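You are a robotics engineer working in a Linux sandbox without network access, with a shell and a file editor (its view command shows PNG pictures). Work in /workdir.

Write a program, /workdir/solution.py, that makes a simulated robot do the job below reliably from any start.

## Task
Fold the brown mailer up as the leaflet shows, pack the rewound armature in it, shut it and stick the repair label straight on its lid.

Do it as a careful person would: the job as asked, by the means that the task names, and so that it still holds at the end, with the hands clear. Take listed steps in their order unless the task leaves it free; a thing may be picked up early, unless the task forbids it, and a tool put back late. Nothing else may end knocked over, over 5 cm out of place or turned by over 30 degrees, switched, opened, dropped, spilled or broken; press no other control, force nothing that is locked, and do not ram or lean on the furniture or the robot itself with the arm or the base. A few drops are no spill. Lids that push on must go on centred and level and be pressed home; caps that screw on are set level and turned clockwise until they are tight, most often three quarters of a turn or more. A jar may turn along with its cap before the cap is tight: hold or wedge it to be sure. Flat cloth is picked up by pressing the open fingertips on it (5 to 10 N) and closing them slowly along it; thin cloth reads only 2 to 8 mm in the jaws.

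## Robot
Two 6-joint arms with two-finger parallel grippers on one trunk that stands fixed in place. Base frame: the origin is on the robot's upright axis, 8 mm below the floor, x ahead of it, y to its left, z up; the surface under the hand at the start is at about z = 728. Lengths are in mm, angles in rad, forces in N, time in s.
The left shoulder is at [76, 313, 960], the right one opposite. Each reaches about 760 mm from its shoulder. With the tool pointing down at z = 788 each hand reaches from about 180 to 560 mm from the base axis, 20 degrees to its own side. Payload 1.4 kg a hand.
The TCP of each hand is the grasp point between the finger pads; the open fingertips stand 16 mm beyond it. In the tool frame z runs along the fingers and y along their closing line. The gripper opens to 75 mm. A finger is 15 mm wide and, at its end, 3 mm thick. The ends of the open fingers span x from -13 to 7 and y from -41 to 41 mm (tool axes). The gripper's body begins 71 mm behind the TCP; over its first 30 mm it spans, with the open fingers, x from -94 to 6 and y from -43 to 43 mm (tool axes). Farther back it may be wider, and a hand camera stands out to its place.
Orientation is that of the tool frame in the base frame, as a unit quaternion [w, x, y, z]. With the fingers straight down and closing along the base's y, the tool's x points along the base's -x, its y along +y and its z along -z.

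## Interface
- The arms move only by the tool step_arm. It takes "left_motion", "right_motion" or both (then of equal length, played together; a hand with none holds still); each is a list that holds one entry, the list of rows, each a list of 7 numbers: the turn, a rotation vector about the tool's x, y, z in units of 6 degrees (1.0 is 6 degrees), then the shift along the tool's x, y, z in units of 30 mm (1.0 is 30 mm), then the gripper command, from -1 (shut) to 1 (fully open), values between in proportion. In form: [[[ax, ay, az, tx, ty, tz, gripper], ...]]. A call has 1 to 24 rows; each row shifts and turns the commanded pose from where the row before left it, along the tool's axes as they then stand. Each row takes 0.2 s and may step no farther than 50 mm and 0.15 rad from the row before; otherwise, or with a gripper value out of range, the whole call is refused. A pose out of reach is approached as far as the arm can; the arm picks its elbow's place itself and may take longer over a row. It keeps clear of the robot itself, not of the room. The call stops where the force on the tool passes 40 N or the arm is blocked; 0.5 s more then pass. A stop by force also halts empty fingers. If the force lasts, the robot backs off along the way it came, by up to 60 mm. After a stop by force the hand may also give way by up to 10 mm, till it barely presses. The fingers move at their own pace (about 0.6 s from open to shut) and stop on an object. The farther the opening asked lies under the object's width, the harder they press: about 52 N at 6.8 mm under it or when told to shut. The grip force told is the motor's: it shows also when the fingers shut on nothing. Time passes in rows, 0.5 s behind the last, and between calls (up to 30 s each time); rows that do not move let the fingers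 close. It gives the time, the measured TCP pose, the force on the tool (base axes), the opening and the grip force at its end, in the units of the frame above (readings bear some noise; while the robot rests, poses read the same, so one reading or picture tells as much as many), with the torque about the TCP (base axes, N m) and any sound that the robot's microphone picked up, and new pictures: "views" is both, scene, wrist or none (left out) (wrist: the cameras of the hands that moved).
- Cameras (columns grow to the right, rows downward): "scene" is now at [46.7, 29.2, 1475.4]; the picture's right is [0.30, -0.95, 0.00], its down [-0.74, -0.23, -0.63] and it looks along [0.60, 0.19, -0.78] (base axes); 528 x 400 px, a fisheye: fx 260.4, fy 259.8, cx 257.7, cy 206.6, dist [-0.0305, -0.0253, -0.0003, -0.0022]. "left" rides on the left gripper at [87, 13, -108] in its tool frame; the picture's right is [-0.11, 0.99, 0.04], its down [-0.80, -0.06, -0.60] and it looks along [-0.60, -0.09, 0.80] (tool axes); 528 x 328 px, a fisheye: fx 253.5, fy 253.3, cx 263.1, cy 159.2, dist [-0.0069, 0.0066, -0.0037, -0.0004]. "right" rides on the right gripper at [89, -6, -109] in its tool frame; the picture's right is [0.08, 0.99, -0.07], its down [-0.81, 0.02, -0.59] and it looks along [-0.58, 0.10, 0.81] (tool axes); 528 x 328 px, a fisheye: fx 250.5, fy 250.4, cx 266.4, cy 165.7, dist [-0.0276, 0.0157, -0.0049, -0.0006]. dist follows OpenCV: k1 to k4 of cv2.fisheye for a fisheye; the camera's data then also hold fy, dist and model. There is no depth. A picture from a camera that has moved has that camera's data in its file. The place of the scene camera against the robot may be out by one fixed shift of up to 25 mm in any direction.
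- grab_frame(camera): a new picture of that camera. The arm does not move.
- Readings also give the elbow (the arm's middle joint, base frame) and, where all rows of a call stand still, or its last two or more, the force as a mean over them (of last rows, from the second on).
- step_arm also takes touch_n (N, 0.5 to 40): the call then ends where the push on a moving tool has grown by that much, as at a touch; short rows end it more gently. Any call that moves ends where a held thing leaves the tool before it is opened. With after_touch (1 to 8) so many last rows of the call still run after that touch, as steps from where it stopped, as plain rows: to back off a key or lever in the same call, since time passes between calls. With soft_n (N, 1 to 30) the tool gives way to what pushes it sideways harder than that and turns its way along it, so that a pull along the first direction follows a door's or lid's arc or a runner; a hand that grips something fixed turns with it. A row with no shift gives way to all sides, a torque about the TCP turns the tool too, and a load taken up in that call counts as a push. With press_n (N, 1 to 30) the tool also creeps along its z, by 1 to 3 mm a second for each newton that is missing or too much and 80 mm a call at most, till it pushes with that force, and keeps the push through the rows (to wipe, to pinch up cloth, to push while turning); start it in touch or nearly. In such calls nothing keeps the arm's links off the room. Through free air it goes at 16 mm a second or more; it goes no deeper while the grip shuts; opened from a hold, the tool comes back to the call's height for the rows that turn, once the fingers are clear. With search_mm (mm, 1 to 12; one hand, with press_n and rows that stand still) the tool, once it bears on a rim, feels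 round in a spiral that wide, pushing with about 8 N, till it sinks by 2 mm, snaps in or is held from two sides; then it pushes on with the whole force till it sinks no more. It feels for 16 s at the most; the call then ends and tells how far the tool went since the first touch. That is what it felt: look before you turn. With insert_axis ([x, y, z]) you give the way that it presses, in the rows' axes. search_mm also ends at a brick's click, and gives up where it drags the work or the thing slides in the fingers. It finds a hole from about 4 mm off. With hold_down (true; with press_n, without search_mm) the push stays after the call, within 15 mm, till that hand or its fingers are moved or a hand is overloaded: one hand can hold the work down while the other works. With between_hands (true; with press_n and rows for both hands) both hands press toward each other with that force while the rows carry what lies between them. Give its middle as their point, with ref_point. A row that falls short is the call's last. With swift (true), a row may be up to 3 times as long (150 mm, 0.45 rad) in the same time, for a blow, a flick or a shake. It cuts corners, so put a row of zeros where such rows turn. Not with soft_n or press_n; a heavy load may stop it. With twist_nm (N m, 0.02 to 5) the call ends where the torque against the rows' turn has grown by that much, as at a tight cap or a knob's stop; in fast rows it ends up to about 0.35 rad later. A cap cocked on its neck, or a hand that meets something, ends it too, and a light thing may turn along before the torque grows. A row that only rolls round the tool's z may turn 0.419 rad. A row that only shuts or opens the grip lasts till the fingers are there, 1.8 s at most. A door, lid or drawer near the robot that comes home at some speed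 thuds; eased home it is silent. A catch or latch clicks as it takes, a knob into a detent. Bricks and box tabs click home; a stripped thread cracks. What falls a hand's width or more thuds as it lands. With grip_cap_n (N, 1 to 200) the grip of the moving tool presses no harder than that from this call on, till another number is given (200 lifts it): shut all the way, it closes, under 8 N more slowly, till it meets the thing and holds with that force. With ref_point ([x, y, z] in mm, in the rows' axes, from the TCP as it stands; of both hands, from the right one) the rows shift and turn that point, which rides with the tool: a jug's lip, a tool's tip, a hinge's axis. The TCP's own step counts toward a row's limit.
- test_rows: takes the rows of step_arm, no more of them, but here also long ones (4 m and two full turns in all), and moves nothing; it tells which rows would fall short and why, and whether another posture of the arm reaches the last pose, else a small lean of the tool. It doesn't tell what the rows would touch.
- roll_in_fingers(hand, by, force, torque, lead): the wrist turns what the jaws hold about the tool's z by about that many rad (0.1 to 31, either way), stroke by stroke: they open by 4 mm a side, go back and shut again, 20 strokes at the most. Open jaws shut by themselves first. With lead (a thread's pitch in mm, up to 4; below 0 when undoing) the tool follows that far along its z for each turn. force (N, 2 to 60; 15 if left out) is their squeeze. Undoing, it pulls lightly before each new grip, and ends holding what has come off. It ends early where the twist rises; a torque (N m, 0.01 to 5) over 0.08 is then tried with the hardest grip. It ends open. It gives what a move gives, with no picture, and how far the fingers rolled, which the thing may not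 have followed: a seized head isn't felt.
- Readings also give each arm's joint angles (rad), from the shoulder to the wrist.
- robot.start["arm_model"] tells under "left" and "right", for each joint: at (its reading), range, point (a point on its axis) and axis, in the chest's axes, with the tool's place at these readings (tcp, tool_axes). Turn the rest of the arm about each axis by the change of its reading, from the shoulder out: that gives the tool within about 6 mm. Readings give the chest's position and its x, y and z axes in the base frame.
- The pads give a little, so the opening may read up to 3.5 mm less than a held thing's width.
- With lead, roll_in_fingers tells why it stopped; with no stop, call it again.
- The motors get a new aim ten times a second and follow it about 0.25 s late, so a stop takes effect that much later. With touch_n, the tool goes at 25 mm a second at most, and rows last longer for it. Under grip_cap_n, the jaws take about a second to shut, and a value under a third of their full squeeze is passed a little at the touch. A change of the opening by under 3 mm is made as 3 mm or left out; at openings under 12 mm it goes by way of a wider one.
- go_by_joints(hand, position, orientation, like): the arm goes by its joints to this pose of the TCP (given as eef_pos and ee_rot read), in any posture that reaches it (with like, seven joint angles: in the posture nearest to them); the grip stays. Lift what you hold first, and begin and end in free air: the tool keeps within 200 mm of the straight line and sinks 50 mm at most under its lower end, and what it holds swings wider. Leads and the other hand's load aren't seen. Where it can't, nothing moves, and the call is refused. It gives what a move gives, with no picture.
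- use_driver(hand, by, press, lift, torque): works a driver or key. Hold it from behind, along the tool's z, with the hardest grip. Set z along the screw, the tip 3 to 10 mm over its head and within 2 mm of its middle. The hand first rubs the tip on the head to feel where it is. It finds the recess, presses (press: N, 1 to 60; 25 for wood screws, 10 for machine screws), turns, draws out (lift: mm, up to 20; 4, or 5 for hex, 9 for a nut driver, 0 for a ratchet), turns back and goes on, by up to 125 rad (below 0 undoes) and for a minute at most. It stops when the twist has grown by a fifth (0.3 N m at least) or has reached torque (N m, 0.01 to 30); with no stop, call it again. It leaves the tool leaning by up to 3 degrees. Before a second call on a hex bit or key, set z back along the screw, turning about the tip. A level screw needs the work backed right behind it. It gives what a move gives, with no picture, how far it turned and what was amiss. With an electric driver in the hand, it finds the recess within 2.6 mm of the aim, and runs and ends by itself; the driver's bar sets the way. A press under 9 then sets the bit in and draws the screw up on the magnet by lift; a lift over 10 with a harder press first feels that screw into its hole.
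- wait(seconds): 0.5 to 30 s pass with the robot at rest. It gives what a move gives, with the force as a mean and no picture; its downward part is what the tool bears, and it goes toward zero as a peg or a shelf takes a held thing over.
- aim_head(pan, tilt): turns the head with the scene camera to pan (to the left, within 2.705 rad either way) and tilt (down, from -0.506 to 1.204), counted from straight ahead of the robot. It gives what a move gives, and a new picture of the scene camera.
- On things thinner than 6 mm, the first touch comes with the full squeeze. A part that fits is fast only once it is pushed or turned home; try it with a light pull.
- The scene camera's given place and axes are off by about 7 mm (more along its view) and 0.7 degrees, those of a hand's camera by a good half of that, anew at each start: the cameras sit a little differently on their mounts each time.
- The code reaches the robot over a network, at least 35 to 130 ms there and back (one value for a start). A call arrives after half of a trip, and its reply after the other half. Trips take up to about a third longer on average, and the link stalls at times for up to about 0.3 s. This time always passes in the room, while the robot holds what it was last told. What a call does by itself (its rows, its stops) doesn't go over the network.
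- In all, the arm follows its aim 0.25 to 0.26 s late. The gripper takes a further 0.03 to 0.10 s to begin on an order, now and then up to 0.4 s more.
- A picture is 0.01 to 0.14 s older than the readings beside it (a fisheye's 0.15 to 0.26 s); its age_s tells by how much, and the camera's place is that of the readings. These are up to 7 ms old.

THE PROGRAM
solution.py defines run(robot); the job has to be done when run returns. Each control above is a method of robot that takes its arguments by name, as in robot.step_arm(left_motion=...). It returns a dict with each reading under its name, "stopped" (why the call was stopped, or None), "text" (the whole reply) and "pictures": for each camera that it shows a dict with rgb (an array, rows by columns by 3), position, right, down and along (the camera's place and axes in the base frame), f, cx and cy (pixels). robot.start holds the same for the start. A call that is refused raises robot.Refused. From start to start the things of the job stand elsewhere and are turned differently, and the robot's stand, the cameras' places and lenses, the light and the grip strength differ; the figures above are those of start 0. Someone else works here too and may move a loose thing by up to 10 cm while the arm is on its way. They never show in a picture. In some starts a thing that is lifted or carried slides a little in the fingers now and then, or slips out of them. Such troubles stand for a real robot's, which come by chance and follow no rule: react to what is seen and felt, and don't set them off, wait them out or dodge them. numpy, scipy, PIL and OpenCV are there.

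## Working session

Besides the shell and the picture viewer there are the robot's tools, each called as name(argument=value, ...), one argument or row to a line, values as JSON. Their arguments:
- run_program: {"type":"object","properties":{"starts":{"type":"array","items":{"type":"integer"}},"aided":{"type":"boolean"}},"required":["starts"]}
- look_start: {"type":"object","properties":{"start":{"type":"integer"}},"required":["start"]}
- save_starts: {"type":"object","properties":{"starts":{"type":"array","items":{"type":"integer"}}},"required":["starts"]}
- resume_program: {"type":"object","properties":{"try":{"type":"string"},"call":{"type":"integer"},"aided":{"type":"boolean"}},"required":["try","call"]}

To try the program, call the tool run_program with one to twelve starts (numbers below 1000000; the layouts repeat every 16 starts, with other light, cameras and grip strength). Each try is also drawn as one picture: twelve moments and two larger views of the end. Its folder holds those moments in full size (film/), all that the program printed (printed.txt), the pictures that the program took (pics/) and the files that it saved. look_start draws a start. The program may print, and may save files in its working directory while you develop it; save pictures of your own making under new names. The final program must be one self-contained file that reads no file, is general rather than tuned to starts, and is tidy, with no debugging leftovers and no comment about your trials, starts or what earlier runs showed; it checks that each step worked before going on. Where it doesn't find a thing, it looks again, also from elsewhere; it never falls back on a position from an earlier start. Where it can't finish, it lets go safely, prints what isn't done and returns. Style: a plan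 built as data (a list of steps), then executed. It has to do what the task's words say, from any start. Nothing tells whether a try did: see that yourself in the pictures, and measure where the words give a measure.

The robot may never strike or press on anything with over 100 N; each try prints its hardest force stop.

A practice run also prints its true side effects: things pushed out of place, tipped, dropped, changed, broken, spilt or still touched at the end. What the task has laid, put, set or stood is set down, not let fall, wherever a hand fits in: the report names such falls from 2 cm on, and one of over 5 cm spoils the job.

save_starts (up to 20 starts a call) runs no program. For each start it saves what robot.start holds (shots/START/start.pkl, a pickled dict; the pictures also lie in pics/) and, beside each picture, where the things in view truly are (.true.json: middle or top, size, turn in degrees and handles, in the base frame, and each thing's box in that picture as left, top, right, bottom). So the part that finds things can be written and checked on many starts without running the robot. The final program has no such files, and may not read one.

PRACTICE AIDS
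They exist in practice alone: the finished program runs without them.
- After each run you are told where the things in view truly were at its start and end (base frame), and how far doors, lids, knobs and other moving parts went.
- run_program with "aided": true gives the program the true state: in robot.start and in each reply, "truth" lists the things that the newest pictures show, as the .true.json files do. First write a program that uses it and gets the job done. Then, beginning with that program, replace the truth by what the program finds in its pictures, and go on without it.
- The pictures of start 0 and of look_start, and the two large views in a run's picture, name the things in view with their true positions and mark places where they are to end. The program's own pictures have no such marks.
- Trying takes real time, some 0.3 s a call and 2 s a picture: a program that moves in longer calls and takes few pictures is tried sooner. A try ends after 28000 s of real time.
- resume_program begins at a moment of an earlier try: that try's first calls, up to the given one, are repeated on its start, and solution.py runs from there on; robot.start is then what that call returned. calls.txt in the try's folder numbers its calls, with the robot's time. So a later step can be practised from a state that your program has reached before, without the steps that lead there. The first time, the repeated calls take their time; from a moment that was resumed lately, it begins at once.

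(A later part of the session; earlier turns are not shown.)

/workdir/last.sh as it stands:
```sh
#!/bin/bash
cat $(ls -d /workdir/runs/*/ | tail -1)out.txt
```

resume_program(
  try="053_start7",
  call=316,
  aided=true,
)

```text
start 7: the program ran to its end; ended at 366 s after 57 calls; force stops 0; side effects: none; picture: runs/058_start7/film.png
truly, at the start (base frame, mm): brown mailer middle [335.0, 4.0, 724.0], turned -75.0 degrees; rewound armature middle [213.0, 337.0, 741.0], turned 52.0 degrees; brown mailer inside top [339.0, 5.0, 726.0], turned -75.0 degrees; repair label middle [413.0, -435.0, 798.0], turned -54.0 degrees; brown mailer left back ear middle [378.0, 134.0, 724.0], turned to 0.0 degrees (shut 90.0, open 0.0); brown mailer left outer wall middle [302.0, 128.0, 724.0], turned to -0.0 degrees (shut 90.0, open 0.0); brown mailer left wall top middle [294.0, 160.0, 724.0], turned to -0.0 degrees (shut 90.0, open 0.0); brown mailer left lid wing middle [453.0, 147.0, 724.0], turned to 0.0 degrees (shut 90.0, open 0.0); brown mailer left inner wall middle [286.0, 191.0, 724.0], turned to -0.0 degrees (shut 90.0, open 0.0); brown mailer back wall middle [408.0, 24.0, 724.0], turned to -0.0 degrees (shut 90.0, open 0.0); brown mailer right inner wall middle [383.0, -182.0, 724.0], turned to -0.0 degrees (shut 90.0, open 0.0); brown mailer left front ear middle [234.0, 97.0, 724.0], turned to -0.0 degrees (shut 90.0, open 0.0); brown mailer right wall top middle [375.0, -151.0, 724.0], turned to -0.0 degrees (shut 90.0, open 0.0); brown mailer lid middle [480.0, 42.0, 724.0], turned to -0.0 degrees (shut 90.0, open 0.0); brown mailer right outer wall middle [367.0, -119.0, 724.0], turned to -0.0 degrees (shut 90.0, open 0.0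); brown mailer right front ear middle [292.0, -126.0, 724.0], turned to -0.0 degrees (shut 90.0, open 0.0)
truly, at the end (base frame, mm): brown mailer middle [369.0, 1.0, 769.0], turned -79.0 degrees; rewound armature middle [213.0, 337.0, 741.0], turned 52.0 degrees; brown mailer inside top [372.0, 2.0, 765.0], turned -79.0 degrees; repair label middle [413.0, -435.0, 798.0], turned -54.0 degrees; brown mailer front wall middle [382.0, 4.0, 822.0], turned to 90.6 degrees (shut 90.0, open 0.0); brown mailer right wall top middle [442.0, -82.0, 787.0], turned to 89.7 degrees (shut 90.0, open 0.0); brown mailer right front ear middle [404.0, -89.0, 802.0], turned to 89.6 degrees (shut 90.0, open 0.0); brown mailer right inner wall middle [414.0, -83.0, 778.0], turned to 89.6 degrees (shut 90.0, open 0.0); brown mailer right outer wall middle [415.0, -90.0, 778.0], turned to 89.5 degrees (shut 90.0, open 0.0); brown mailer lid middle [485.0, 23.0, 725.0], turned to 0.3 degrees (shut 90.0, open 0.0); brown mailer tuck flap middle [555.0, 36.0, 726.0], turned to 0.9 degrees (shut 90.0, open 0.0); brown mailer right back ear middle [428.0, -84.0, 745.0], turned to 89.2 degrees (shut 90.0, open 0.0); brown mailer left outer wall middle [379.0, 103.0, 778.0], turned to 89.5 degrees (shut 90.0, open 0.0); brown mailer right lid wing middle [505.0, -83.0, 725.0], turned to 0.6 degrees (shut 90.0, open 0.0); brown mailer back wall middle [412.0, 9.0, 724.0], turned to 71.8 degrees (shut 90.0, open 0.0); label feeder middle [454.0, -406.0, 760.0], turned -54.0 degrees
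truly, parts that move: brown mailer left back ear turns from 90 (shut) to 0 (open) degrees: 0 at the start, 0 to 89.2 on the way, 89.2 at the end; brown mailer left outer wall turns from 90 (shut) to 0 (open) degrees: -0 at the start, -0 to 89.5 on the way, 89.5 at the end; brown mailer left wall top turns from 90 (shut) to 0 (open) degrees: -0 at the start, -0 to 86.3 on the way, 86.3 at the end; brown mailer left lid wing turns from 90 (shut) to 0 (open) degrees: 0 at the start, 0 to 0.9 on the way, 0.7 at the end; brown mailer left inner wall turns from 90 (shut) to 0 (open) degrees: -0 at the start, -0 to 93 on the way, 93 at the end; brown mailer back wall turns from 90 (shut) to 0 (open) degrees: -0 at the start, -0 to 71.9 on the way, 71.8 at the end; brown mailer right inner wall turns from 90 (shut) to 0 (open) degrees: -0 at the start, -0 to 89.6 on the way, 89.6 at the end; brown mailer left front ear turns from 90 (shut) to 0 (open) degrees: -0 at the start, -0 to -0 on the way, -0 at the end
```

```bash
cd /workdir && ./last.sh
```

```text
unreached left [491.1 86.6 939.4] [16.1 54. 34.5 85.7 51.9 -51.9] 4.0 0.3
unreached left [487.8 -10.5 865.5] [25.7 63.5 34.4 71.7 49.6 -47.7] 3.3 0.3
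35 -67.8 36.0 ['-56:-0.3', '-60:-0.9', '-60:-2.2', '-62:-3.0', '-68:-3.0', '-81:-1.3', '-84:-1.8', '-88:-2.3', '-92:-2.9', '-98:-3.0']
#334 B=71 F=90 Lbe=89 Li=92 Lt=86 Rbe=89 Ri=89 Ro=89 Rt=89 box=(332, -7, 746, -78, 28) lid=6 tuck=11
unreached left [504.8 67.2 946.6] [13.6 56. 34.4 82.3 37.7 -57.8] 1.5 0.1
48 -53.8 48.0 ['-43:0.1', '-52:0.7', '-57:0.4', '-65:0.6', '-70:0.4', '-76:0.4', '-80:0.1', '-87:0.3', '-93:0.1', '-99:0.2']
#353 Lo=89 Rfe=89 box=(369, 1, 769, -79, 72) lid=0 tuck=0
65 -31.3 64.9 ['-21:-0.2', '-27:-0.3', '-32:-0.7', '-39:-0.6', '-44:-0.8', '-50:-0.6', '-56:-0.8', '-64:-0.8', '-70:-1.0', '-75:-0.8']
#372 
```

```bash
cd /workdir && ls && wc -l src/*.py exp/*.py dev/*.py
```

```text
__pycache__
build.sh
cal
dev
exp
last.sh
pics
runs
shots
solution.py
src
start0
tmp
   110 src/a_base.py
   215 src/b_arm.py
    77 src/c_mailer.py
   133 src/d_vision.py
    14 exp/e1.py
    18 exp/e10.py
    24 exp/e11.py
    16 exp/e12.py
    17 exp/e13.py
    29 exp/e14.py
    38 exp/e15.py
    36 exp/e16.py
     5 exp/e17.py
    27 exp/e18.py
    24 exp/e19.py
    27 exp/e2.py
    13 exp/e20.py
    13 exp/e20_latch.py
    13 exp/e21.py
    21 exp/e22.py
    42 exp/e23.py
    42 exp/e24.py
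    12 exp/e25.py
    18 exp/e3.py
    28 exp/e4.py
    31 exp/e5.py
    26 exp/e6.py
    16 exp/e7.py
    10 exp/e8.py
    25 exp/e9.py
    17 dev/cal7.py
   604 dev/core.py
    57 dev/devtools.py
    34 dev/dry.py
    54 dev/fit0.py
    27 dev/geo.py
    25 dev/kin0.py
    30 dev/kin1.py
    27 dev/kin2.py
    15 dev/kin3.py
    31 dev/kin4.py
    15 dev/kin5.py
    27 dev/lib0.py
    12 dev/mont.py
    14 dev/reach.py
    12 dev/rec.py
    20 dev/stiff.py
     6 dev/tail.py
    13 dev/top16.py
  2160 total
```

```bash
cd /workdir && cat build.sh && cat src/a_base.py src/b_arm.py src/c_mailer.py
```

```text
#!/bin/bash
# build.sh exp.py : development solution
cd /workdir; cat src/[a-y]_*.py dev/rec.py dev/devtools.py "$@" dev/tail.py > solution.py; python3 -m py_compile solution.py
cat src/[a-y]_*.py dev/rec.py dev/devtools.py > dev/core.py
"""Fold a roll-end mailer, pack an armature in it, shut it and label its lid.

Lengths are in mm, forces in N; angles are in degrees unless they are joint angles or rotation vectors.
The mailer's own frame has its origin on the bench under the middle of its floor, x along its length,
y toward the lid and z up.
"""
import math
import re
from collections import namedtuple

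import cv2
import numpy as np
from scipy import ndimage
from scipy.optimize import least_squares

X, Y, Z = np.eye(3)
ZERO = np.zeros(3)


class Trouble(Exception):
    """A step did not work."""


# ---------------------------------------------------------------- geometry

def vec(*values):
    return np.array(values, float)


def norm(v):
    return float(np.linalg.norm(v))


def unit(v):
    return np.asarray(v, float) / norm(v)


def sin(degrees):
    return math.sin(math.radians(degrees))


def cos(degrees):
    return math.cos(math.radians(degrees))


def bearing(v):
    return math.degrees(math.atan2(v[1], v[0]))


def wrap(degrees, period=360.0):
    return (degrees + period / 2) % period - period / 2


def rotation(rotvec):
    return cv2.Rodrigues(np.asarray(rotvec, float))[0]


def rotvec(matrix):
    """Rotation vector of a matrix, exact also for very small turns."""
    half = vec(matrix[2, 1] - matrix[1, 2], matrix[0, 2] - matrix[2, 0], matrix[1, 0] - matrix[0, 1]) / 2
    sine, cosine = norm(half), (np.trace(matrix) - 1) / 2
    if cosine < -0.9:
        return cv2.Rodrigues(np.ascontiguousarray(matrix))[0].ravel()
    return half * math.atan2(sine, cosine) / sine if sine > 1e-12 else half


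def turn(axis, degrees):
    return rotation(unit(axis) * math.radians(degrees))


class Pose:
    """A frame: its origin p and its axes, the columns of R."""

    def __init__(self, p=ZERO, R=np.eye(3)):
        self.p, self.R = np.array(p, float), np.array(R, float)

    def __call__(self, points):
        return np.asarray(points, float) @ self.R.T + self.p

    def __mul__(self, other):
        return Pose(self(other.p), self.R @ other.R)

    def inverse(self):
        return Pose(-self.R.T @ self.p, self.R.T)

    def nudged(self, twist):
        """Turned about its origin by twist[:3] and shifted by twist[3:]."""
        return Pose(self.p + twist[3:], rotation(twist[:3]) @ self.R)

    def twist_to(self, other):
        return np.r_[rotvec(other.R @ self.R.T), other.p - self.p]

    def toward(self, other, share):
        return self.nudged(share * self.twist_to(other))

    @property
    def yaw(self):
        return bearing(self.R[:, 0])


def flat_pose(x, y, z, yaw):
    return Pose((x, y, z), turn(Z, yaw))


def hinge(point, axis, degrees):
    """The motion of turning about a line."""
    R = turn(axis, degrees)
    return Pose(np.asarray(point, float) - R @ point, R)


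# ---------------------------------------------------------------- the arms

TIP = vec(0, 0, 16)                                  # the fingertips, from the TCP
SPRINGS = vec(80, 80, 80, 10, 10, 10) * 1000         # N mm per rad
STICTION = np.radians([0.15, 0.33, 0.25, 0.23, 0.32, 0.2])
ELBOW_BENT = vec(-9, -9, 0.6, -9, -9, -9)            # a straighter arm is too inexact
LINK_MASSES = vec(1.47, 0.98, 0.47, 0.4, 0.6)
# How far each term of an arm's error is expected to be from nothing.
ERROR_TERMS = {
    "zero": vec(0.01, 0.015, 0.015, 0.06, 0.05, 0.05),
    "sag": vec(0.001, 0.002, 0.002, 0.006, 0.006, 0.006),
    "play": vec(0.001, 0.001, 0.001, 0.003, 0.003, 0.004),
    "shift": vec(15, 15, 15),
    "stand": vec(0.008, 0.008, 0.004, 3, 3, 3),
    "camera": vec(0.006, 0.006, 0.006, 3, 3, 3),
}

# Where the fingertips are to be, the force that they are to exert there, their opening, and a torque (N mm).
Aim = namedtuple("Aim", "pose force gap torque", defaults=(ZERO, None, ZERO))


def between(a, b, share):
    return Aim(a.pose.toward(b.pose, share), *(u + share * (v - u) for u, v in zip(a[1:], b[1:])))


class Arm:
    """Kinematics of one arm, with the errors between its readings and where it truly is."""

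    def __init__(self, name, start):
        model = start["arm_model"][name]
        used = [i for i, (low, high) in enumerate(model["range"]) if high > low]
        chest = vec(*start["chest position"])
        self.name, self.used = name, used
        self.side = 1 if name == "left" else -1
        self.rest = vec(*model["at"])[used]
        self.low, self.high = np.array(model["range"])[used].T
        self.points = np.array(model["point"])[used] + chest
        self.axes = np.array([unit(model["axis"][i]) for i in used])
        u, _, v = np.linalg.svd(np.array(model["tool_axes"]).T)
        self.tool = Pose(model["tcp"] + chest, u @ v) * Pose(TIP)
        self.errors = {key: 0 * spread for key, spread in ERROR_TERMS.items()}
        self.q = self.rest.copy()
        self.read(start)
        self.command = self.reading
        self.aim = Aim(self.pose, ZERO, 75.0)
        self.aim_q = self.q.copy()
        self.lead = np.zeros(6)
        self.trim = np.zeros(6)

    def chain(self, q):
        """Joint points, joint axes and the fingertips' pose by the maker's model."""
        R, t, points, axes = np.eye(3), ZERO, [], []
        for point, axis, angle in zip(self.points, self.axes, q - self.rest):
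            points.append(R @ point + t)
            axes.append(R @ axis)
            R = R @ rotation(axis * angle)
            t = points[-1] - R @ point
        return np.array(points), np.array(axes), Pose(t, R) * self.tool

    def jacobian(self, q):
        points, axes, tip = self.chain(q)
        return np.c_[axes, np.cross(axes, tip.p - points)].T

    def posture(self, q):
        """What the errors depend on: gravity's torque on each joint and the joints' rates per shift of the tool."""
        points, axes, tip = self.chain(q)
        middles = np.vstack([(points[1:4] + points[2:5]) / 2, points[5], tip((-40, 0, -96))])
        moments = np.array([LINK_MASSES[max(j - 1, 0):] @ (middles[max(j - 1, 0):] - points[j]) for j in range(6)])
        torque = 0.00981 * (axes[:, 1] * moments[:, 0] - axes[:, 0] * moments[:, 1])
        return torque, np.linalg.pinv(np.c_[axes, np.cross(axes, tip.p - points)].T)[:, 3:]

    def true_pose(self, q, errors=None, posture=None):
        """Where the fingertips truly are at the joint readings q."""
        e = errors or self.errors
        torque, rates = posture or self.posture(q)
        tip = self.chain(q + e["zero"] + e["sag"] * torque + e["play"] * np.tanh(torque / 0.05))[2]
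        # The shift fades where the arm is nearly stretched.
        shift = e["shift"] * min(1.0, 0.1 / (np.abs(rates @ e["shift"]).max() + 1e-9))
        lean = rotation(e["stand"][:3])
        return Pose(self.points[0] + lean @ (tip.p - self.points[0]) + e["stand"][3:] + shift, lean @ tip.R)

    def solve(self, pose, q, true=True):
        """Joint readings near q that give the pose, and whether they do. Out of reach, the tool leans."""
        weights = vec(40, 40, 40, 1, 1, 1)
        low, high = (np.maximum(self.low + 0.04, ELBOW_BENT), self.high - 0.04) if true else (-9.0, 9.0)
        for _ in range(40):
            twist = (self.true_pose(q) if true else self.chain(q)[2]).twist_to(pose)
            if norm(twist * weights) < 0.005:
                break
            J = self.jacobian(q) * weights[:, None]
            for _ in range(3):
                step = np.linalg.solve(J.T @ J + 4 * np.eye(6), J.T @ (twist * weights))
                J[:, ((q <= low) & (step < 0)) | ((q >= high) & (step > 0))] = 0
            last, q = q, np.clip(q + step * min(1.0, 0.3 / np.abs(step).max()), low, high)
            if np.abs(q - last).max() < 1e-5:
                break
        return q, norm(twist[:3]) < 0.01 and norm(twist[3:]) < 1.0

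    def read(self, reply):
        w, *xyz = reply[self.name + "_ee_rot"]
        R = rotation(unit(xyz) * 2 * math.atan2(norm(xyz), w))
        self.reading = Pose(reply[self.name + "_eef_pos"], R) * Pose(TIP)
        self.q = self.solve(self.reading, vec(*reply[self.name + "_joint angles"])[self.used], true=False)[0]
        self.gap = reply[self.name + "_grip_width"]
        self.pose = self.true_pose(self.q)

    def push(self):
        """The force that the joints' springs put on the fingertips."""
        strain = self.solve(self.command, self.q, true=False)[0] - self.q
        levers = self.jacobian(self.q)[3:].T / SPRINGS[:, None]
        return np.linalg.lstsq(levers, strain, rcond=None)[0]

    def row_to(self, aim):
        """Make aim the arm's aim; gives the row that commands it."""
        q, reached = self.solve(aim.pose, self.aim_q)
        if not reached:
            unreached(self, aim, q)
        self.lead = np.clip(self.lead + 2 * (q - self.aim_q), -STICTION, STICTION)
        self.trim = self.trim * math.exp(-norm(q - self.aim_q) / 0.15)
        self.aim, self.aim_q = aim, q
        strained = q + self.lead + self.trim + self.jacobian(q).T @ np.r_[aim.torque, aim.force] / SPRINGS
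        step = self.command.inverse() * self.chain(np.clip(strained, self.low + 0.01, self.high - 0.01))[2]
        step = Pose(TIP) * step * Pose(-TIP)
        spin = rotvec(step.R)
        share = min(1.0, 0.149 / (norm(spin) + 1e-9), 49.5 / (norm(step.p) + 1e-9))
        self.command = self.command * Pose(-TIP) * Pose(share * step.p, rotation(share * spin)) * Pose(TIP)
        return [float(v) for v in (*(share * spin / math.radians(6)), *(share * step.p / 30), aim.gap / 37.5 - 1)]


class Rig:
    """Both arms, moved by aims."""

    def __init__(self, robot):
        self.robot = robot
        self.left, self.right = self.arms = [Arm(name, robot.start) for name in ("left", "right")]
        self.heard = ""

    def take(self, reply):
        for arm in self.arms:
            arm.read(reply)
        self.heard += reply["text"]
        return reply

    def move(self, aims, speed=150.0, pause=0, **options):
        """Take each arm through its list of aims; the lists are played together."""
        aims = {arm: [path] if isinstance(path, Aim) else list(path) for arm, path in aims.items()}
        last = {arm: arm.aim for arm in aims}
        steps = []
        for k in range(max(map(len, aims.values()))):
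            goal = {arm: path[min(k, len(path) - 1)] for arm, path in aims.items()}
            goal = {arm: aim._replace(gap=last[arm].gap) if aim.gap is None else aim for arm, aim in goal.items()}
            count = max(self.rows_between(last[arm], goal[arm], speed) for arm in aims)
            for share in np.arange(1, count + 1) / count:
                steps.append({arm: between(last[arm], aim, share) for arm, aim in goal.items()})
            last = goal
        steps += [last] * pause
        while steps:
            rows = {arm.name + "_motion": [[arm.row_to(step[arm]) for step in steps[:24]]] for arm in steps[0]}
            reply = self.take(self.robot.step_arm(**rows, **options))
            if not reply["stopped"] and "short by" not in reply["text"]:
                steps = steps[24:]
                continue
            note("STOPPED", reply["stopped"], [l for l in reply["text"].split("\n") if "short by" in l])
            kept = {arm: arm.aim for arm in self.arms}
            for arm in self.arms:
                self.rebase(arm)
            # A flap that springs away from the closing jaws is reported like a lost load.
            sprung = re.search(r"row (\d+).*left the tool", reply["stopped"] or "")
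            if not sprung:
                raise Trouble("an arm was stopped on its way")
            steps = [{**kept, **step} for step in steps[int(sprung.group(1)):] or [last]]

    @staticmethod
    def rows_between(a, b, speed):
        twist = a.pose.twist_to(b.pose)
        way = max(norm(twist[3:]), 240 * norm(twist[:3]), abs(b.gap - a.gap))
        return max(1, math.ceil(way / (0.2 * speed)), math.ceil(norm(b.force - a.force) / 3))

    @staticmethod
    def rebase(arm):
        """After a stop the command lies where the tool got to."""
        arm.command, arm.aim_q = arm.reading, arm.q.copy()
        arm.aim = Aim(arm.pose, ZERO, arm.aim.gap)
        arm.lead, arm.trim = np.zeros(6), np.zeros(6)

    def jump(self, arm, pose):
        """Go by the joints through free air; the command is then known exactly."""
        q, _ = arm.solve(pose, vec(0, 0.5, 1.5, 1.0, 1.57, 0))
        command = arm.chain(q)[2]
        spin = rotvec(command.R)
        quaternion = [math.cos(norm(spin) / 2), *(unit(spin) * math.sin(norm(spin) / 2))]
        like = np.zeros(7)
        like[arm.used] = q
        self.take(self.robot.go_by_joints(hand=arm.name, position=command(-TIP).tolist(),
                                          orientation=[float(v) for v in quaternion], like=like.tolist()))
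        self.rebase(arm)
        arm.command, arm.aim_q, arm.aim = command, q, arm.aim._replace(pose=pose)

    def settle(self, *arms, within=0.8, tries=4):
        """In free air, trim the commands until the fingertips are at their aims."""
        for _ in range(tries):
            off = [arm for arm in arms if norm(arm.pose.p - arm.aim.pose.p) > within]
            if not off:
                return
            for arm in off:
                arm.trim = np.clip(arm.trim + 0.7 * (arm.aim_q - arm.q), -0.03, 0.03)
            self.move({arm: arm.aim for arm in off})


def hand(heading, pitch=0.0, roll=0.0):
    """Axes of a hand that points down. Its camera looks toward heading; pitch swings the fingertips
    forward, roll swings them to the left."""
    return turn(Z, heading) @ turn(X, roll) @ turn(Y, -pitch) @ np.diag([-1.0, 1.0, -1.0])


# ---------------------------------------------------------------- the mailer

CARD = 3.0                                           # thickness
FRONT_Y, BACK_Y, LID_Y, TUCK_Y, END_Y = -46.4, 46.4, 105.4, 195.2, 247.4
WING_X, EAR_X, OUTER_X, TOP_X, INNER_X, END_X = 87.0, 95.0, 98.2, 157.3, 164.0, 221.5
WALL = 58.5                                          # from a wall's crease to its upper edge

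# A panel hangs on its parent by a crease through point along axis. Its outline runs clockwise in the flat blank.
Panel = namedtuple("Panel", "parent point axis outline")


def mirrored(outline):
    return [(-x, y) for x, y in reversed(outline)]


def make_panels():
    def whole(half):
        return half + mirrored(half)

    panels = {
        "floor": Panel(None, (0, 0), X, whole([(OUTER_X, BACK_Y), (OUTER_X, FRONT_Y)])),
        "front": Panel("floor", (0, FRONT_Y), -X,
                       whole([(EAR_X, FRONT_Y), (EAR_X, -104.8), (11, -104.8), (8, -97.5), (2, -94.3)])),
        "back": Panel("floor", (0, BACK_Y), X, whole([(EAR_X, LID_Y), (EAR_X, BACK_Y)])),
        "lid": Panel("back", (0, LID_Y), X, whole([(WING_X, TUCK_Y), (WING_X, LID_Y)])),
        "tuck": Panel("lid", (0, TUCK_Y), X,
                      whole([(60, END_Y), (69, 245.5), (76, 241), (81, 234), (83, 226), (83, TUCK_Y)])),
    }
    right = {
        "outer": ("floor", OUTER_X, [(OUTER_X, 48), (TOP_X, 48), (TOP_X, -48), (OUTER_X, -48)]),
        "top": ("outer", TOP_X, [(TOP_X, 44), (INNER_X, 44), (INNER_X, -44), (TOP_X, -44)]),
        "inner": ("top", INNER_X, [(INNER_X, 43.8), (END_X, 41.5), (END_X, -41.5), (INNER_X, -43.8)]),
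        "front ear": ("front", EAR_X, [(EAR_X, -49.5), (133, -49.5), (136.5, -53), (136.5, -87.5), (111, -102.3),
                                       (EAR_X, -103)]),
        "back ear": ("back", EAR_X, [(EAR_X, 103), (111, 102.3), (136.5, 87.5), (136.5, 53), (133, 49.5),
                                     (EAR_X, 49.5)]),
        "wing": ("lid", WING_X, [(WING_X, 187.5), (137, 171), (137, 146), (129, 134.5), (119, 123.5), (108, 115),
                                 (97, 110), (WING_X, 108)]),
    }
    for side in (1, -1):
        for name, (parent, x, outline) in right.items():
            panels[name, side] = Panel((parent, side) if parent in right else parent, (side * x, 0), -side * Y,
                                       outline if side > 0 else mirrored(outline))
    return panels


PANELS = make_panels()


def panel_poses(folds):
    """For each panel the motion that takes it from the flat blank to its place; folds holds the creases' angles."""
    poses = {None: Pose()}
    for name, panel in PANELS.items():
        poses[name] = poses[panel.parent] * hinge((*panel.point, CARD / 2), panel.axis, folds.get(name, 0.0))
    del poses[None]
    return poses


def edge_marks(name, step=4.0):
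    """Points along a panel's outline in the flat blank, their outward normals, and which lie on a free edge."""
    outline = np.array(PANELS[name].outline, float)
    points, normals = [], []
    for a, b in zip(outline, np.roll(outline, -1, axis=0)):
        count = int(norm(b - a) // step)
        points += [a + (b - a) * (k + 0.5) / count for k in range(count)]
        normals += [unit((a[1] - b[1], b[0] - a[0]))] * count
    points, normals = np.array(points), np.array(normals)
    free = [all(cv2.pointPolygonTest(np.float32(panel.outline), tuple(map(float, beyond)), False) < 0
                for panel in PANELS.values()) for beyond in points + 4 * normals]
    return np.c_[points, np.full(len(points), CARD / 2)], np.c_[normals, np.zeros(len(points))], np.array(free)


MARKS = {name: edge_marks(name) for name in PANELS}
BLANK_POINTS = np.vstack([points[free] for points, _, free in MARKS.values()])
BLANK_NORMALS = np.vstack([normals[free] for _, normals, free in MARKS.values()])
```

```bash
cd /workdir && cat src/d_vision.py dev/rec.py dev/devtools.py dev/tail.py dev/dry.py last.sh
```

```text
# ---------------------------------------------------------------- pictures

class View:
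    """A picture, and the pose (right, down, along) of the camera that took it."""

    def __init__(self, picture):
        self.rgb = np.ascontiguousarray(picture["rgb"])
        self.smooth = cv2.GaussianBlur(self.rgb.astype(np.float32), (0, 0), 0.6)
        self.focus, self.middle = vec(picture["f"], picture["fy"]), vec(picture["cx"], picture["cy"])
        self.lens = np.r_[np.asarray(picture["dist"])[::-1], 1.0]
        u, _, v = np.linalg.svd(np.c_[picture["right"], picture["down"], picture["along"]])
        self.pose = self.told = Pose(picture["position"], u @ v)

    def project(self, points, pose=None):
        pose = pose or self.pose
        local = (np.asarray(points, float) - pose.p) @ pose.R
        across = np.hypot(local[..., 0], local[..., 1]) + 1e-9
        angle = np.arctan2(across, local[..., 2])
        radius = angle * np.polyval(self.lens, np.minimum(angle, 1.3) ** 2)
        return self.middle + self.focus * local[..., :2] * (radius / across)[..., None]

    def rays(self, pixels):
        flat = (np.asarray(pixels, float) - self.middle) / self.focus
        angle = radius = np.linalg.norm(flat, axis=-1, keepdims=True) + 1e-9
        for _ in range(12):
            angle = radius / np.polyval(self.lens, np.minimum(angle, 1.3) ** 2)
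        return np.concatenate([flat * np.sin(angle) / radius, np.cos(angle)], axis=-1) @ self.pose.R.T

    def on_level(self, pixels, z):
        rays = self.rays(pixels)
        return self.pose.p + rays * (z - self.pose.p[2]) / rays[..., 2:]

    def sample(self, pixels, image=None):
        pixels = np.asarray(pixels, np.float32)
        return cv2.remap(self.smooth if image is None else image, pixels[..., 0], pixels[..., 1], cv2.INTER_LINEAR)


def redness(colours):
    """Above zero on brown card, below on the green bench."""
    return (colours[..., 0] - colours[..., 1]) / (colours[..., 0] + colours[..., 1] + 10)


def peak_of(scores):
    """For each row the place of its highest score, between the columns, and whether that is a true peak."""
    best = scores.argmax(axis=1)
    rows, k = np.arange(len(best)), np.clip(best, 1, scores.shape[1] - 2)
    before, at, after = scores[rows, k - 1], scores[rows, k], scores[rows, k + 1]
    return k + np.clip((before - after) / (2 * (before - 2 * at + after) - 1e-9), -0.5, 0.5), k == best


def across_edges(view, pose, points, normals, along):
    """The pixels of edge points and the unit directions in the picture that lead outward across the edge."""
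    pixels = view.project(points, pose)
    tangents = view.project(points + along, pose) - pixels
    across = np.c_[-tangents[:, 1], tangents[:, 0]] / (np.linalg.norm(tangents, axis=1, keepdims=True) + 1e-9)
    outward = ((view.project(points + normals, pose) - pixels) * across).sum(axis=1)
    return pixels, across * np.sign(outward)[:, None]


# A camera's pose in the mailer's frame, the weights of a twist away from it, and the share of the outline found.
Sighting = namedtuple("Sighting", "pose weights found")


def sight_blank(view, box, reaches=(25, 15, 8, 4, 3)):
    """Fit the camera's pose to the outline of the flat blank, which is expected at box."""
    pose = guess = box.inverse() * view.pose
    for reach in reaches:
        # An edge that faces the camera shows down to the bench; any other ends at the card's top.
        facing = ((pose.p - BLANK_POINTS) * BLANK_NORMALS).sum(axis=1) > 0
        points = BLANK_POINTS + np.where(facing, -CARD / 2, CARD / 2)[:, None] * Z
        pixels, across = across_edges(view, pose, points, BLANK_NORMALS, np.cross(BLANK_NORMALS, Z))
        steps = np.arange(-reach - 3, reach + 3.01, 0.5)
        colours = view.sample(pixels[:, None] + steps[None, :, None] * across[:, None])
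        red, light, tint = redness(colours), colours.max(axis=2), colours[..., 0] - colours[..., 1]
        card_to_bench = (red[:, :-12] > -0.02) & (red[:, 12:] < -0.06) & (light[:, :-12] > 70) & (light[:, 12:] > 55)
        scores = np.where(card_to_bench, tint[:, 4:-8] - tint[:, 8:-4], 0)
        place, good = peak_of(scores)
        good &= scores.max(axis=1) > 10
        edges = (pixels + (steps[6] + 0.5 * place)[:, None] * across)[good]

        def misses(twist):
            moved = pose.nudged(twist)
            return np.r_[((view.project(points[good], moved) - edges) * across[good]).sum(axis=1),
                         guess.twist_to(moved) / (0.1, 0.1, 0.1, 30, 30, 30)]

        fit = least_squares(misses, np.zeros(6), loss="cauchy", f_scale=max(0.5, reach / 5),
                            x_scale=(0.01, 0.01, 0.01, 2, 2, 2))
        pose = pose.nudged(fit.x)
    spread = 0.3 * np.linalg.pinv(fit.jac.T @ fit.jac) + np.diag(vec(0.0015, 0.0015, 0.0015, 0.4, 0.4, 0.4) ** 2)
    return Sighting(pose, np.linalg.cholesky(np.linalg.inv(spread)).T, np.sum(abs(fit.fun[:-6]) < 1) / len(points))


# One look at the blank by a hand's camera: the joint readings, the camera's told place on the hand, what it saw.
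Shot = namedtuple("Shot", "arm q mount sighting")


def mounted(tip, mount, error):
    return tip * mount.nudged(error)


def calibrate(arms, shots, touches, box, box_spread=(20, 20, 20, 3)):
    """Fit the arms' errors and the blank's pose to the shots, and to touches (arm, q, height) of the fingertips."""
    spreads = np.concatenate(list(ERROR_TERMS.values()))
    cuts = np.cumsum([len(spread) for spread in ERROR_TERMS.values()])[:-1]
    postures = [shot.arm.posture(shot.q) for shot in shots]

    def unpack(x):
        errors = {arm: dict(zip(ERROR_TERMS, np.split(part * spreads, cuts)))
                  for arm, part in zip(arms, np.split(x[4:], len(arms)))}
        return flat_pose(*(np.r_[box.p, box.yaw] + x[:4] * box_spread)), errors

    def misses(x):
        place, errors = unpack(x)
        out = [x]
        for (arm, q, mount, sighting), posture in zip(shots, postures):
            camera = mounted(arm.true_pose(q, errors[arm], posture), mount, errors[arm]["camera"])
            out.append(sighting.weights @ sighting.pose.twist_to(place.inverse() * camera))
        for arm, q, height in touches:
            out.append([(lowest_point(arm.true_pose(q, errors[arm]))[2] - place.p[2] - height) / 0.3])
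        return np.concatenate(out)

    fit = least_squares(misses, np.zeros(4 + len(arms) * len(spreads)), loss="soft_l1", f_scale=2.0, max_nfev=12)
    place, errors = unpack(fit.x)
    for arm in arms:
        arm.errors = errors[arm]
    return place, float(np.sqrt(np.mean(fit.fun[len(fit.x):] ** 2)))


def lowest_point(tip):
    corners = tip([(x, y, 0) for x in (-4, 6) for y in (-3, 3)])
    return corners[corners[:, 2].argmin()]


import pickle as _pk
class Rec:
    """development wrapper: logs every call and reply"""
    def __init__(s,r):
        s._r=r; s.start=r.start; s.Refused=r.Refused; s.n=0; s.tag=''
        s.f=open('log.pkl','wb'); _pk.dump(('start',{},r.start,''),s.f); s.f.flush()
    def __getattr__(s,name):
        f=getattr(s._r,name)
        def g(**kw):
            s.n+=1
            o=f(**kw); _pk.dump((name,kw,o,s.tag),s.f); s.f.flush(); return o
        return g
import sys, pickle, re, traceback
np.set_printoptions(precision=1, suppress=True, linewidth=200)
def note(*a):
    print(re.sub(r' +',' ',' '.join(f'{x:.1f}' if isinstance(x,float) else str(x) for x in a)).replace('[ ','['),flush=True)
def dev_start(robot):
    sys.stdout=open('out.txt','w',buffering=1)
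    return Rec(robot)
SHORT={'front wall':'F','back wall':'B','lid':'lid','tuck flap':'tuck'}
for s_ in ('left','right'):
    for a_,b_ in (('outer wall','o'),('wall top','t'),('inner wall','i'),('front ear','fe'),('back ear','be'),('lid wing','w')): SHORT[s_+' '+a_]=s_[0].upper()+b_
_SEEN={}; _ALL={}
def truth(rig,cams=('scene',),tag='',show=True):
    T={}; rig.robot.tag=tag
    for c in cams:
        for t in rig.robot.grab_frame(camera=c).get('truth',[]): T[t['name']]=t
    rig.robot.tag=''
    m=T.get('brown mailer'); ang={SHORT[n[13:]]:int(t['now']) for n,t in T.items() if 'now' in t}
    box=flat_pose(m['centre'][0],m['centre'][1],m['centre'][2]-1.4,m['yaw']) if m else None
    snd=re.findall(r'^.*(?:sound|heard).*$',rig.heard,re.M); rig.heard=''
    if m: ang['box']=tuple(int(v) for v in (*m['centre'],m['yaw'],m['tilt']))
    if show:
        new={k:v for k,v in sorted(ang.items()) if np.abs(np.subtract(v,_SEEN.get(k,0))).max()>1}; _SEEN.update(new)
        note(f'#{rig.robot.n}',tag,' '.join(f'{k}={v}' for k,v in new.items()),*snd)
    _ALL.update(ang); ang=dict(_ALL)
    return box,ang,T
def dev_rig(robot,start):
    robot=dev_start(robot); rig=Rig(robot); errs,p,yaw=pickle.load(open(f'/workdir/cal/{start}.pkl','rb'))
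    for a,e in zip(rig.arms,errs): a.errors=e; a.read(robot.start); rig.rebase(a)
    rig.box=flat_pose(*p,yaw); return rig
def AT(rig,p,R,F=ZERO,gap=None): return Aim(rig.box*Pose(p,R),rig.box.R@vec(*F),gap)
def where(rig,a): return f"{a.name[0]} {(rig.box.inverse()*a.pose).p} F{rig.box.R.T@a.push()}"
import os
def mark(rig,name):
    st=[{k:v for k,v in a.__dict__.items()} for a in rig.arms]
    def enc(v):
        if isinstance(v,Pose): return ('P',v.p,v.R)
        if isinstance(v,Aim): return ('A',[enc(u) for u in v])
        return ('V',v)
    extra={k:enc(v) for k,v in rig.__dict__.items() if k not in('robot','left','right','arms')}
    pickle.dump(([{k:enc(v) for k,v in s.items()} for s in st],extra,rig.robot.n),open(f'/workdir/cal/{name}.pkl','wb'))
    note('MARK',name,rig.robot.n)
def resume(robot,name):
    robot=dev_start(robot); st,extra,n=pickle.load(open(f'/workdir/cal/{name}.pkl','rb'))
    def dec(v): return Pose(v[1],v[2]) if v[0]=='P' else Aim(*[dec(u) for u in v[1]]) if v[0]=='A' else v[1]
    rig=Rig.__new__(Rig); rig.robot=robot; robot.n=n; rig.arms=[]
    for s in st:
        a=Arm.__new__(Arm); a.__dict__.update({k:dec(v) for k,v in s.items()}); rig.arms.append(a)
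    rig.left,rig.right=rig.arms; rig.__dict__.update({k:dec(v) for k,v in extra.items()}); return rig
def upd(rig,tag='',cams=('right','left','scene')):
    b,ang,_=truth(rig,cams,tag)
    if b: rig.box=flat_pose(*b.p[:2],rig.box.p[2],b.yaw)
    return ang
_UN=[0]
def unreached(a,aim,q):
    t=a.true_pose(q).twist_to(aim.pose); _UN[0]+=1
    if _UN[0]%10==1: note('unreached',a.name,aim.pose.p,np.degrees(q),np.degrees(norm(t[:3])),norm(t[3:]))
DRY=False
_run=run
def run(robot):
    try: _run(robot)
    except Exception as e:
        tb=traceback.extract_tb(e.__traceback__)
        note('CRASH',repr(e),[(f.name,f.lineno) for f in tb[1:6]])
"""dry.py : run solution.py without the robot; reports reach and clearances"""
import sys,io,types,numpy as np
sys.path.insert(0,'/workdir'); import solution as S
class Fake:
    start=None; Refused=RuntimeError; n=0; tag=''
    def __getattr__(s,k): return lambda **kw:{'text':'','stopped':None}
S.dev_start=lambda r:r
HAND=np.array([(x,y,z) for x,ys,z in ((6,43,-87),(-94,43,-87),(6,43,-117),(-94,43,-117),(105,25,-110),(105,25,-145)) for y in(-ys,ys)],float)
def check(rig,a,aim,q,ok):
    P=np.vstack([aim.pose(HAND)]); pts=a.chain(q)[0]; msg=[]
    if not ok: t=a.true_pose(q).twist_to(aim.pose); msg.append(f'UNREACHED {np.degrees(S.norm(t[:3])):.0f}deg {S.norm(t[3:]):.0f}mm q={np.degrees(q).round()}')
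    if P[:,2].min()<rig.box.p[2]+8: msg.append(f'table {P[:,2].min()-rig.box.p[2]:.0f}')
    d=lambda p:np.hypot(np.maximum(p[:,0]-160,0),np.maximum(p[:,2]-893,0)).min()
    c=min(d(P[P[:,2]>845]) if (P[:,2]>845).any() else 99,d(pts[3:])-35)
    if c<15: msg.append(f'plate {c:.0f}')
    return msg
def move(rig,aims,speed=150,pause=0,**o):
    for a,path in aims.items():
        path=[path] if isinstance(path,S.Aim) else list(path); out=[]
        for k,aim in enumerate(path):
            if aim.gap is None: aim=aim._replace(gap=a.aim.gap)
            last=a.aim
            for s in (.34,.67,1):
                m=S.between(last,aim,s); a.aim_q,ok=a.solve(m.pose,a.aim_q)
            msg=check(rig,a,aim,a.aim_q,ok); a.aim=aim; a.q=a.aim_q; a.pose=aim.pose; a.gap=aim.gap
            if msg: out.append((k,msg))
        if out:
            f=sys._getframe(1); print(f.f_code.co_name,f.f_lineno,a.name,f'{len(out)}/{len(path)}',out[0],out[-1] if len(out)>1 else '')
def jump(rig,a,pose):
    a.aim_q,_=a.solve(pose,S.vec(0,.5,1.5,1,1.57,0)); a.aim=a.aim._replace(pose=pose); move(rig,{a:a.aim})
S.Rig.move=move; S.Rig.jump=jump; S.Rig.settle=lambda *a,**k:None; S.mark=lambda *a:None; S.note=lambda *a:None; S.where=lambda *a:''
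S.Rig.take=lambda s,r:r; S.DRY=True
import collections; S.upd=lambda *a,**k:collections.defaultdict(lambda:85); S.truth=lambda *a,**k:(None,{},{})
if __name__=='__main__': S._run(Fake())
#!/bin/bash
cat $(ls -d /workdir/runs/*/ | tail -1)out.txt
```

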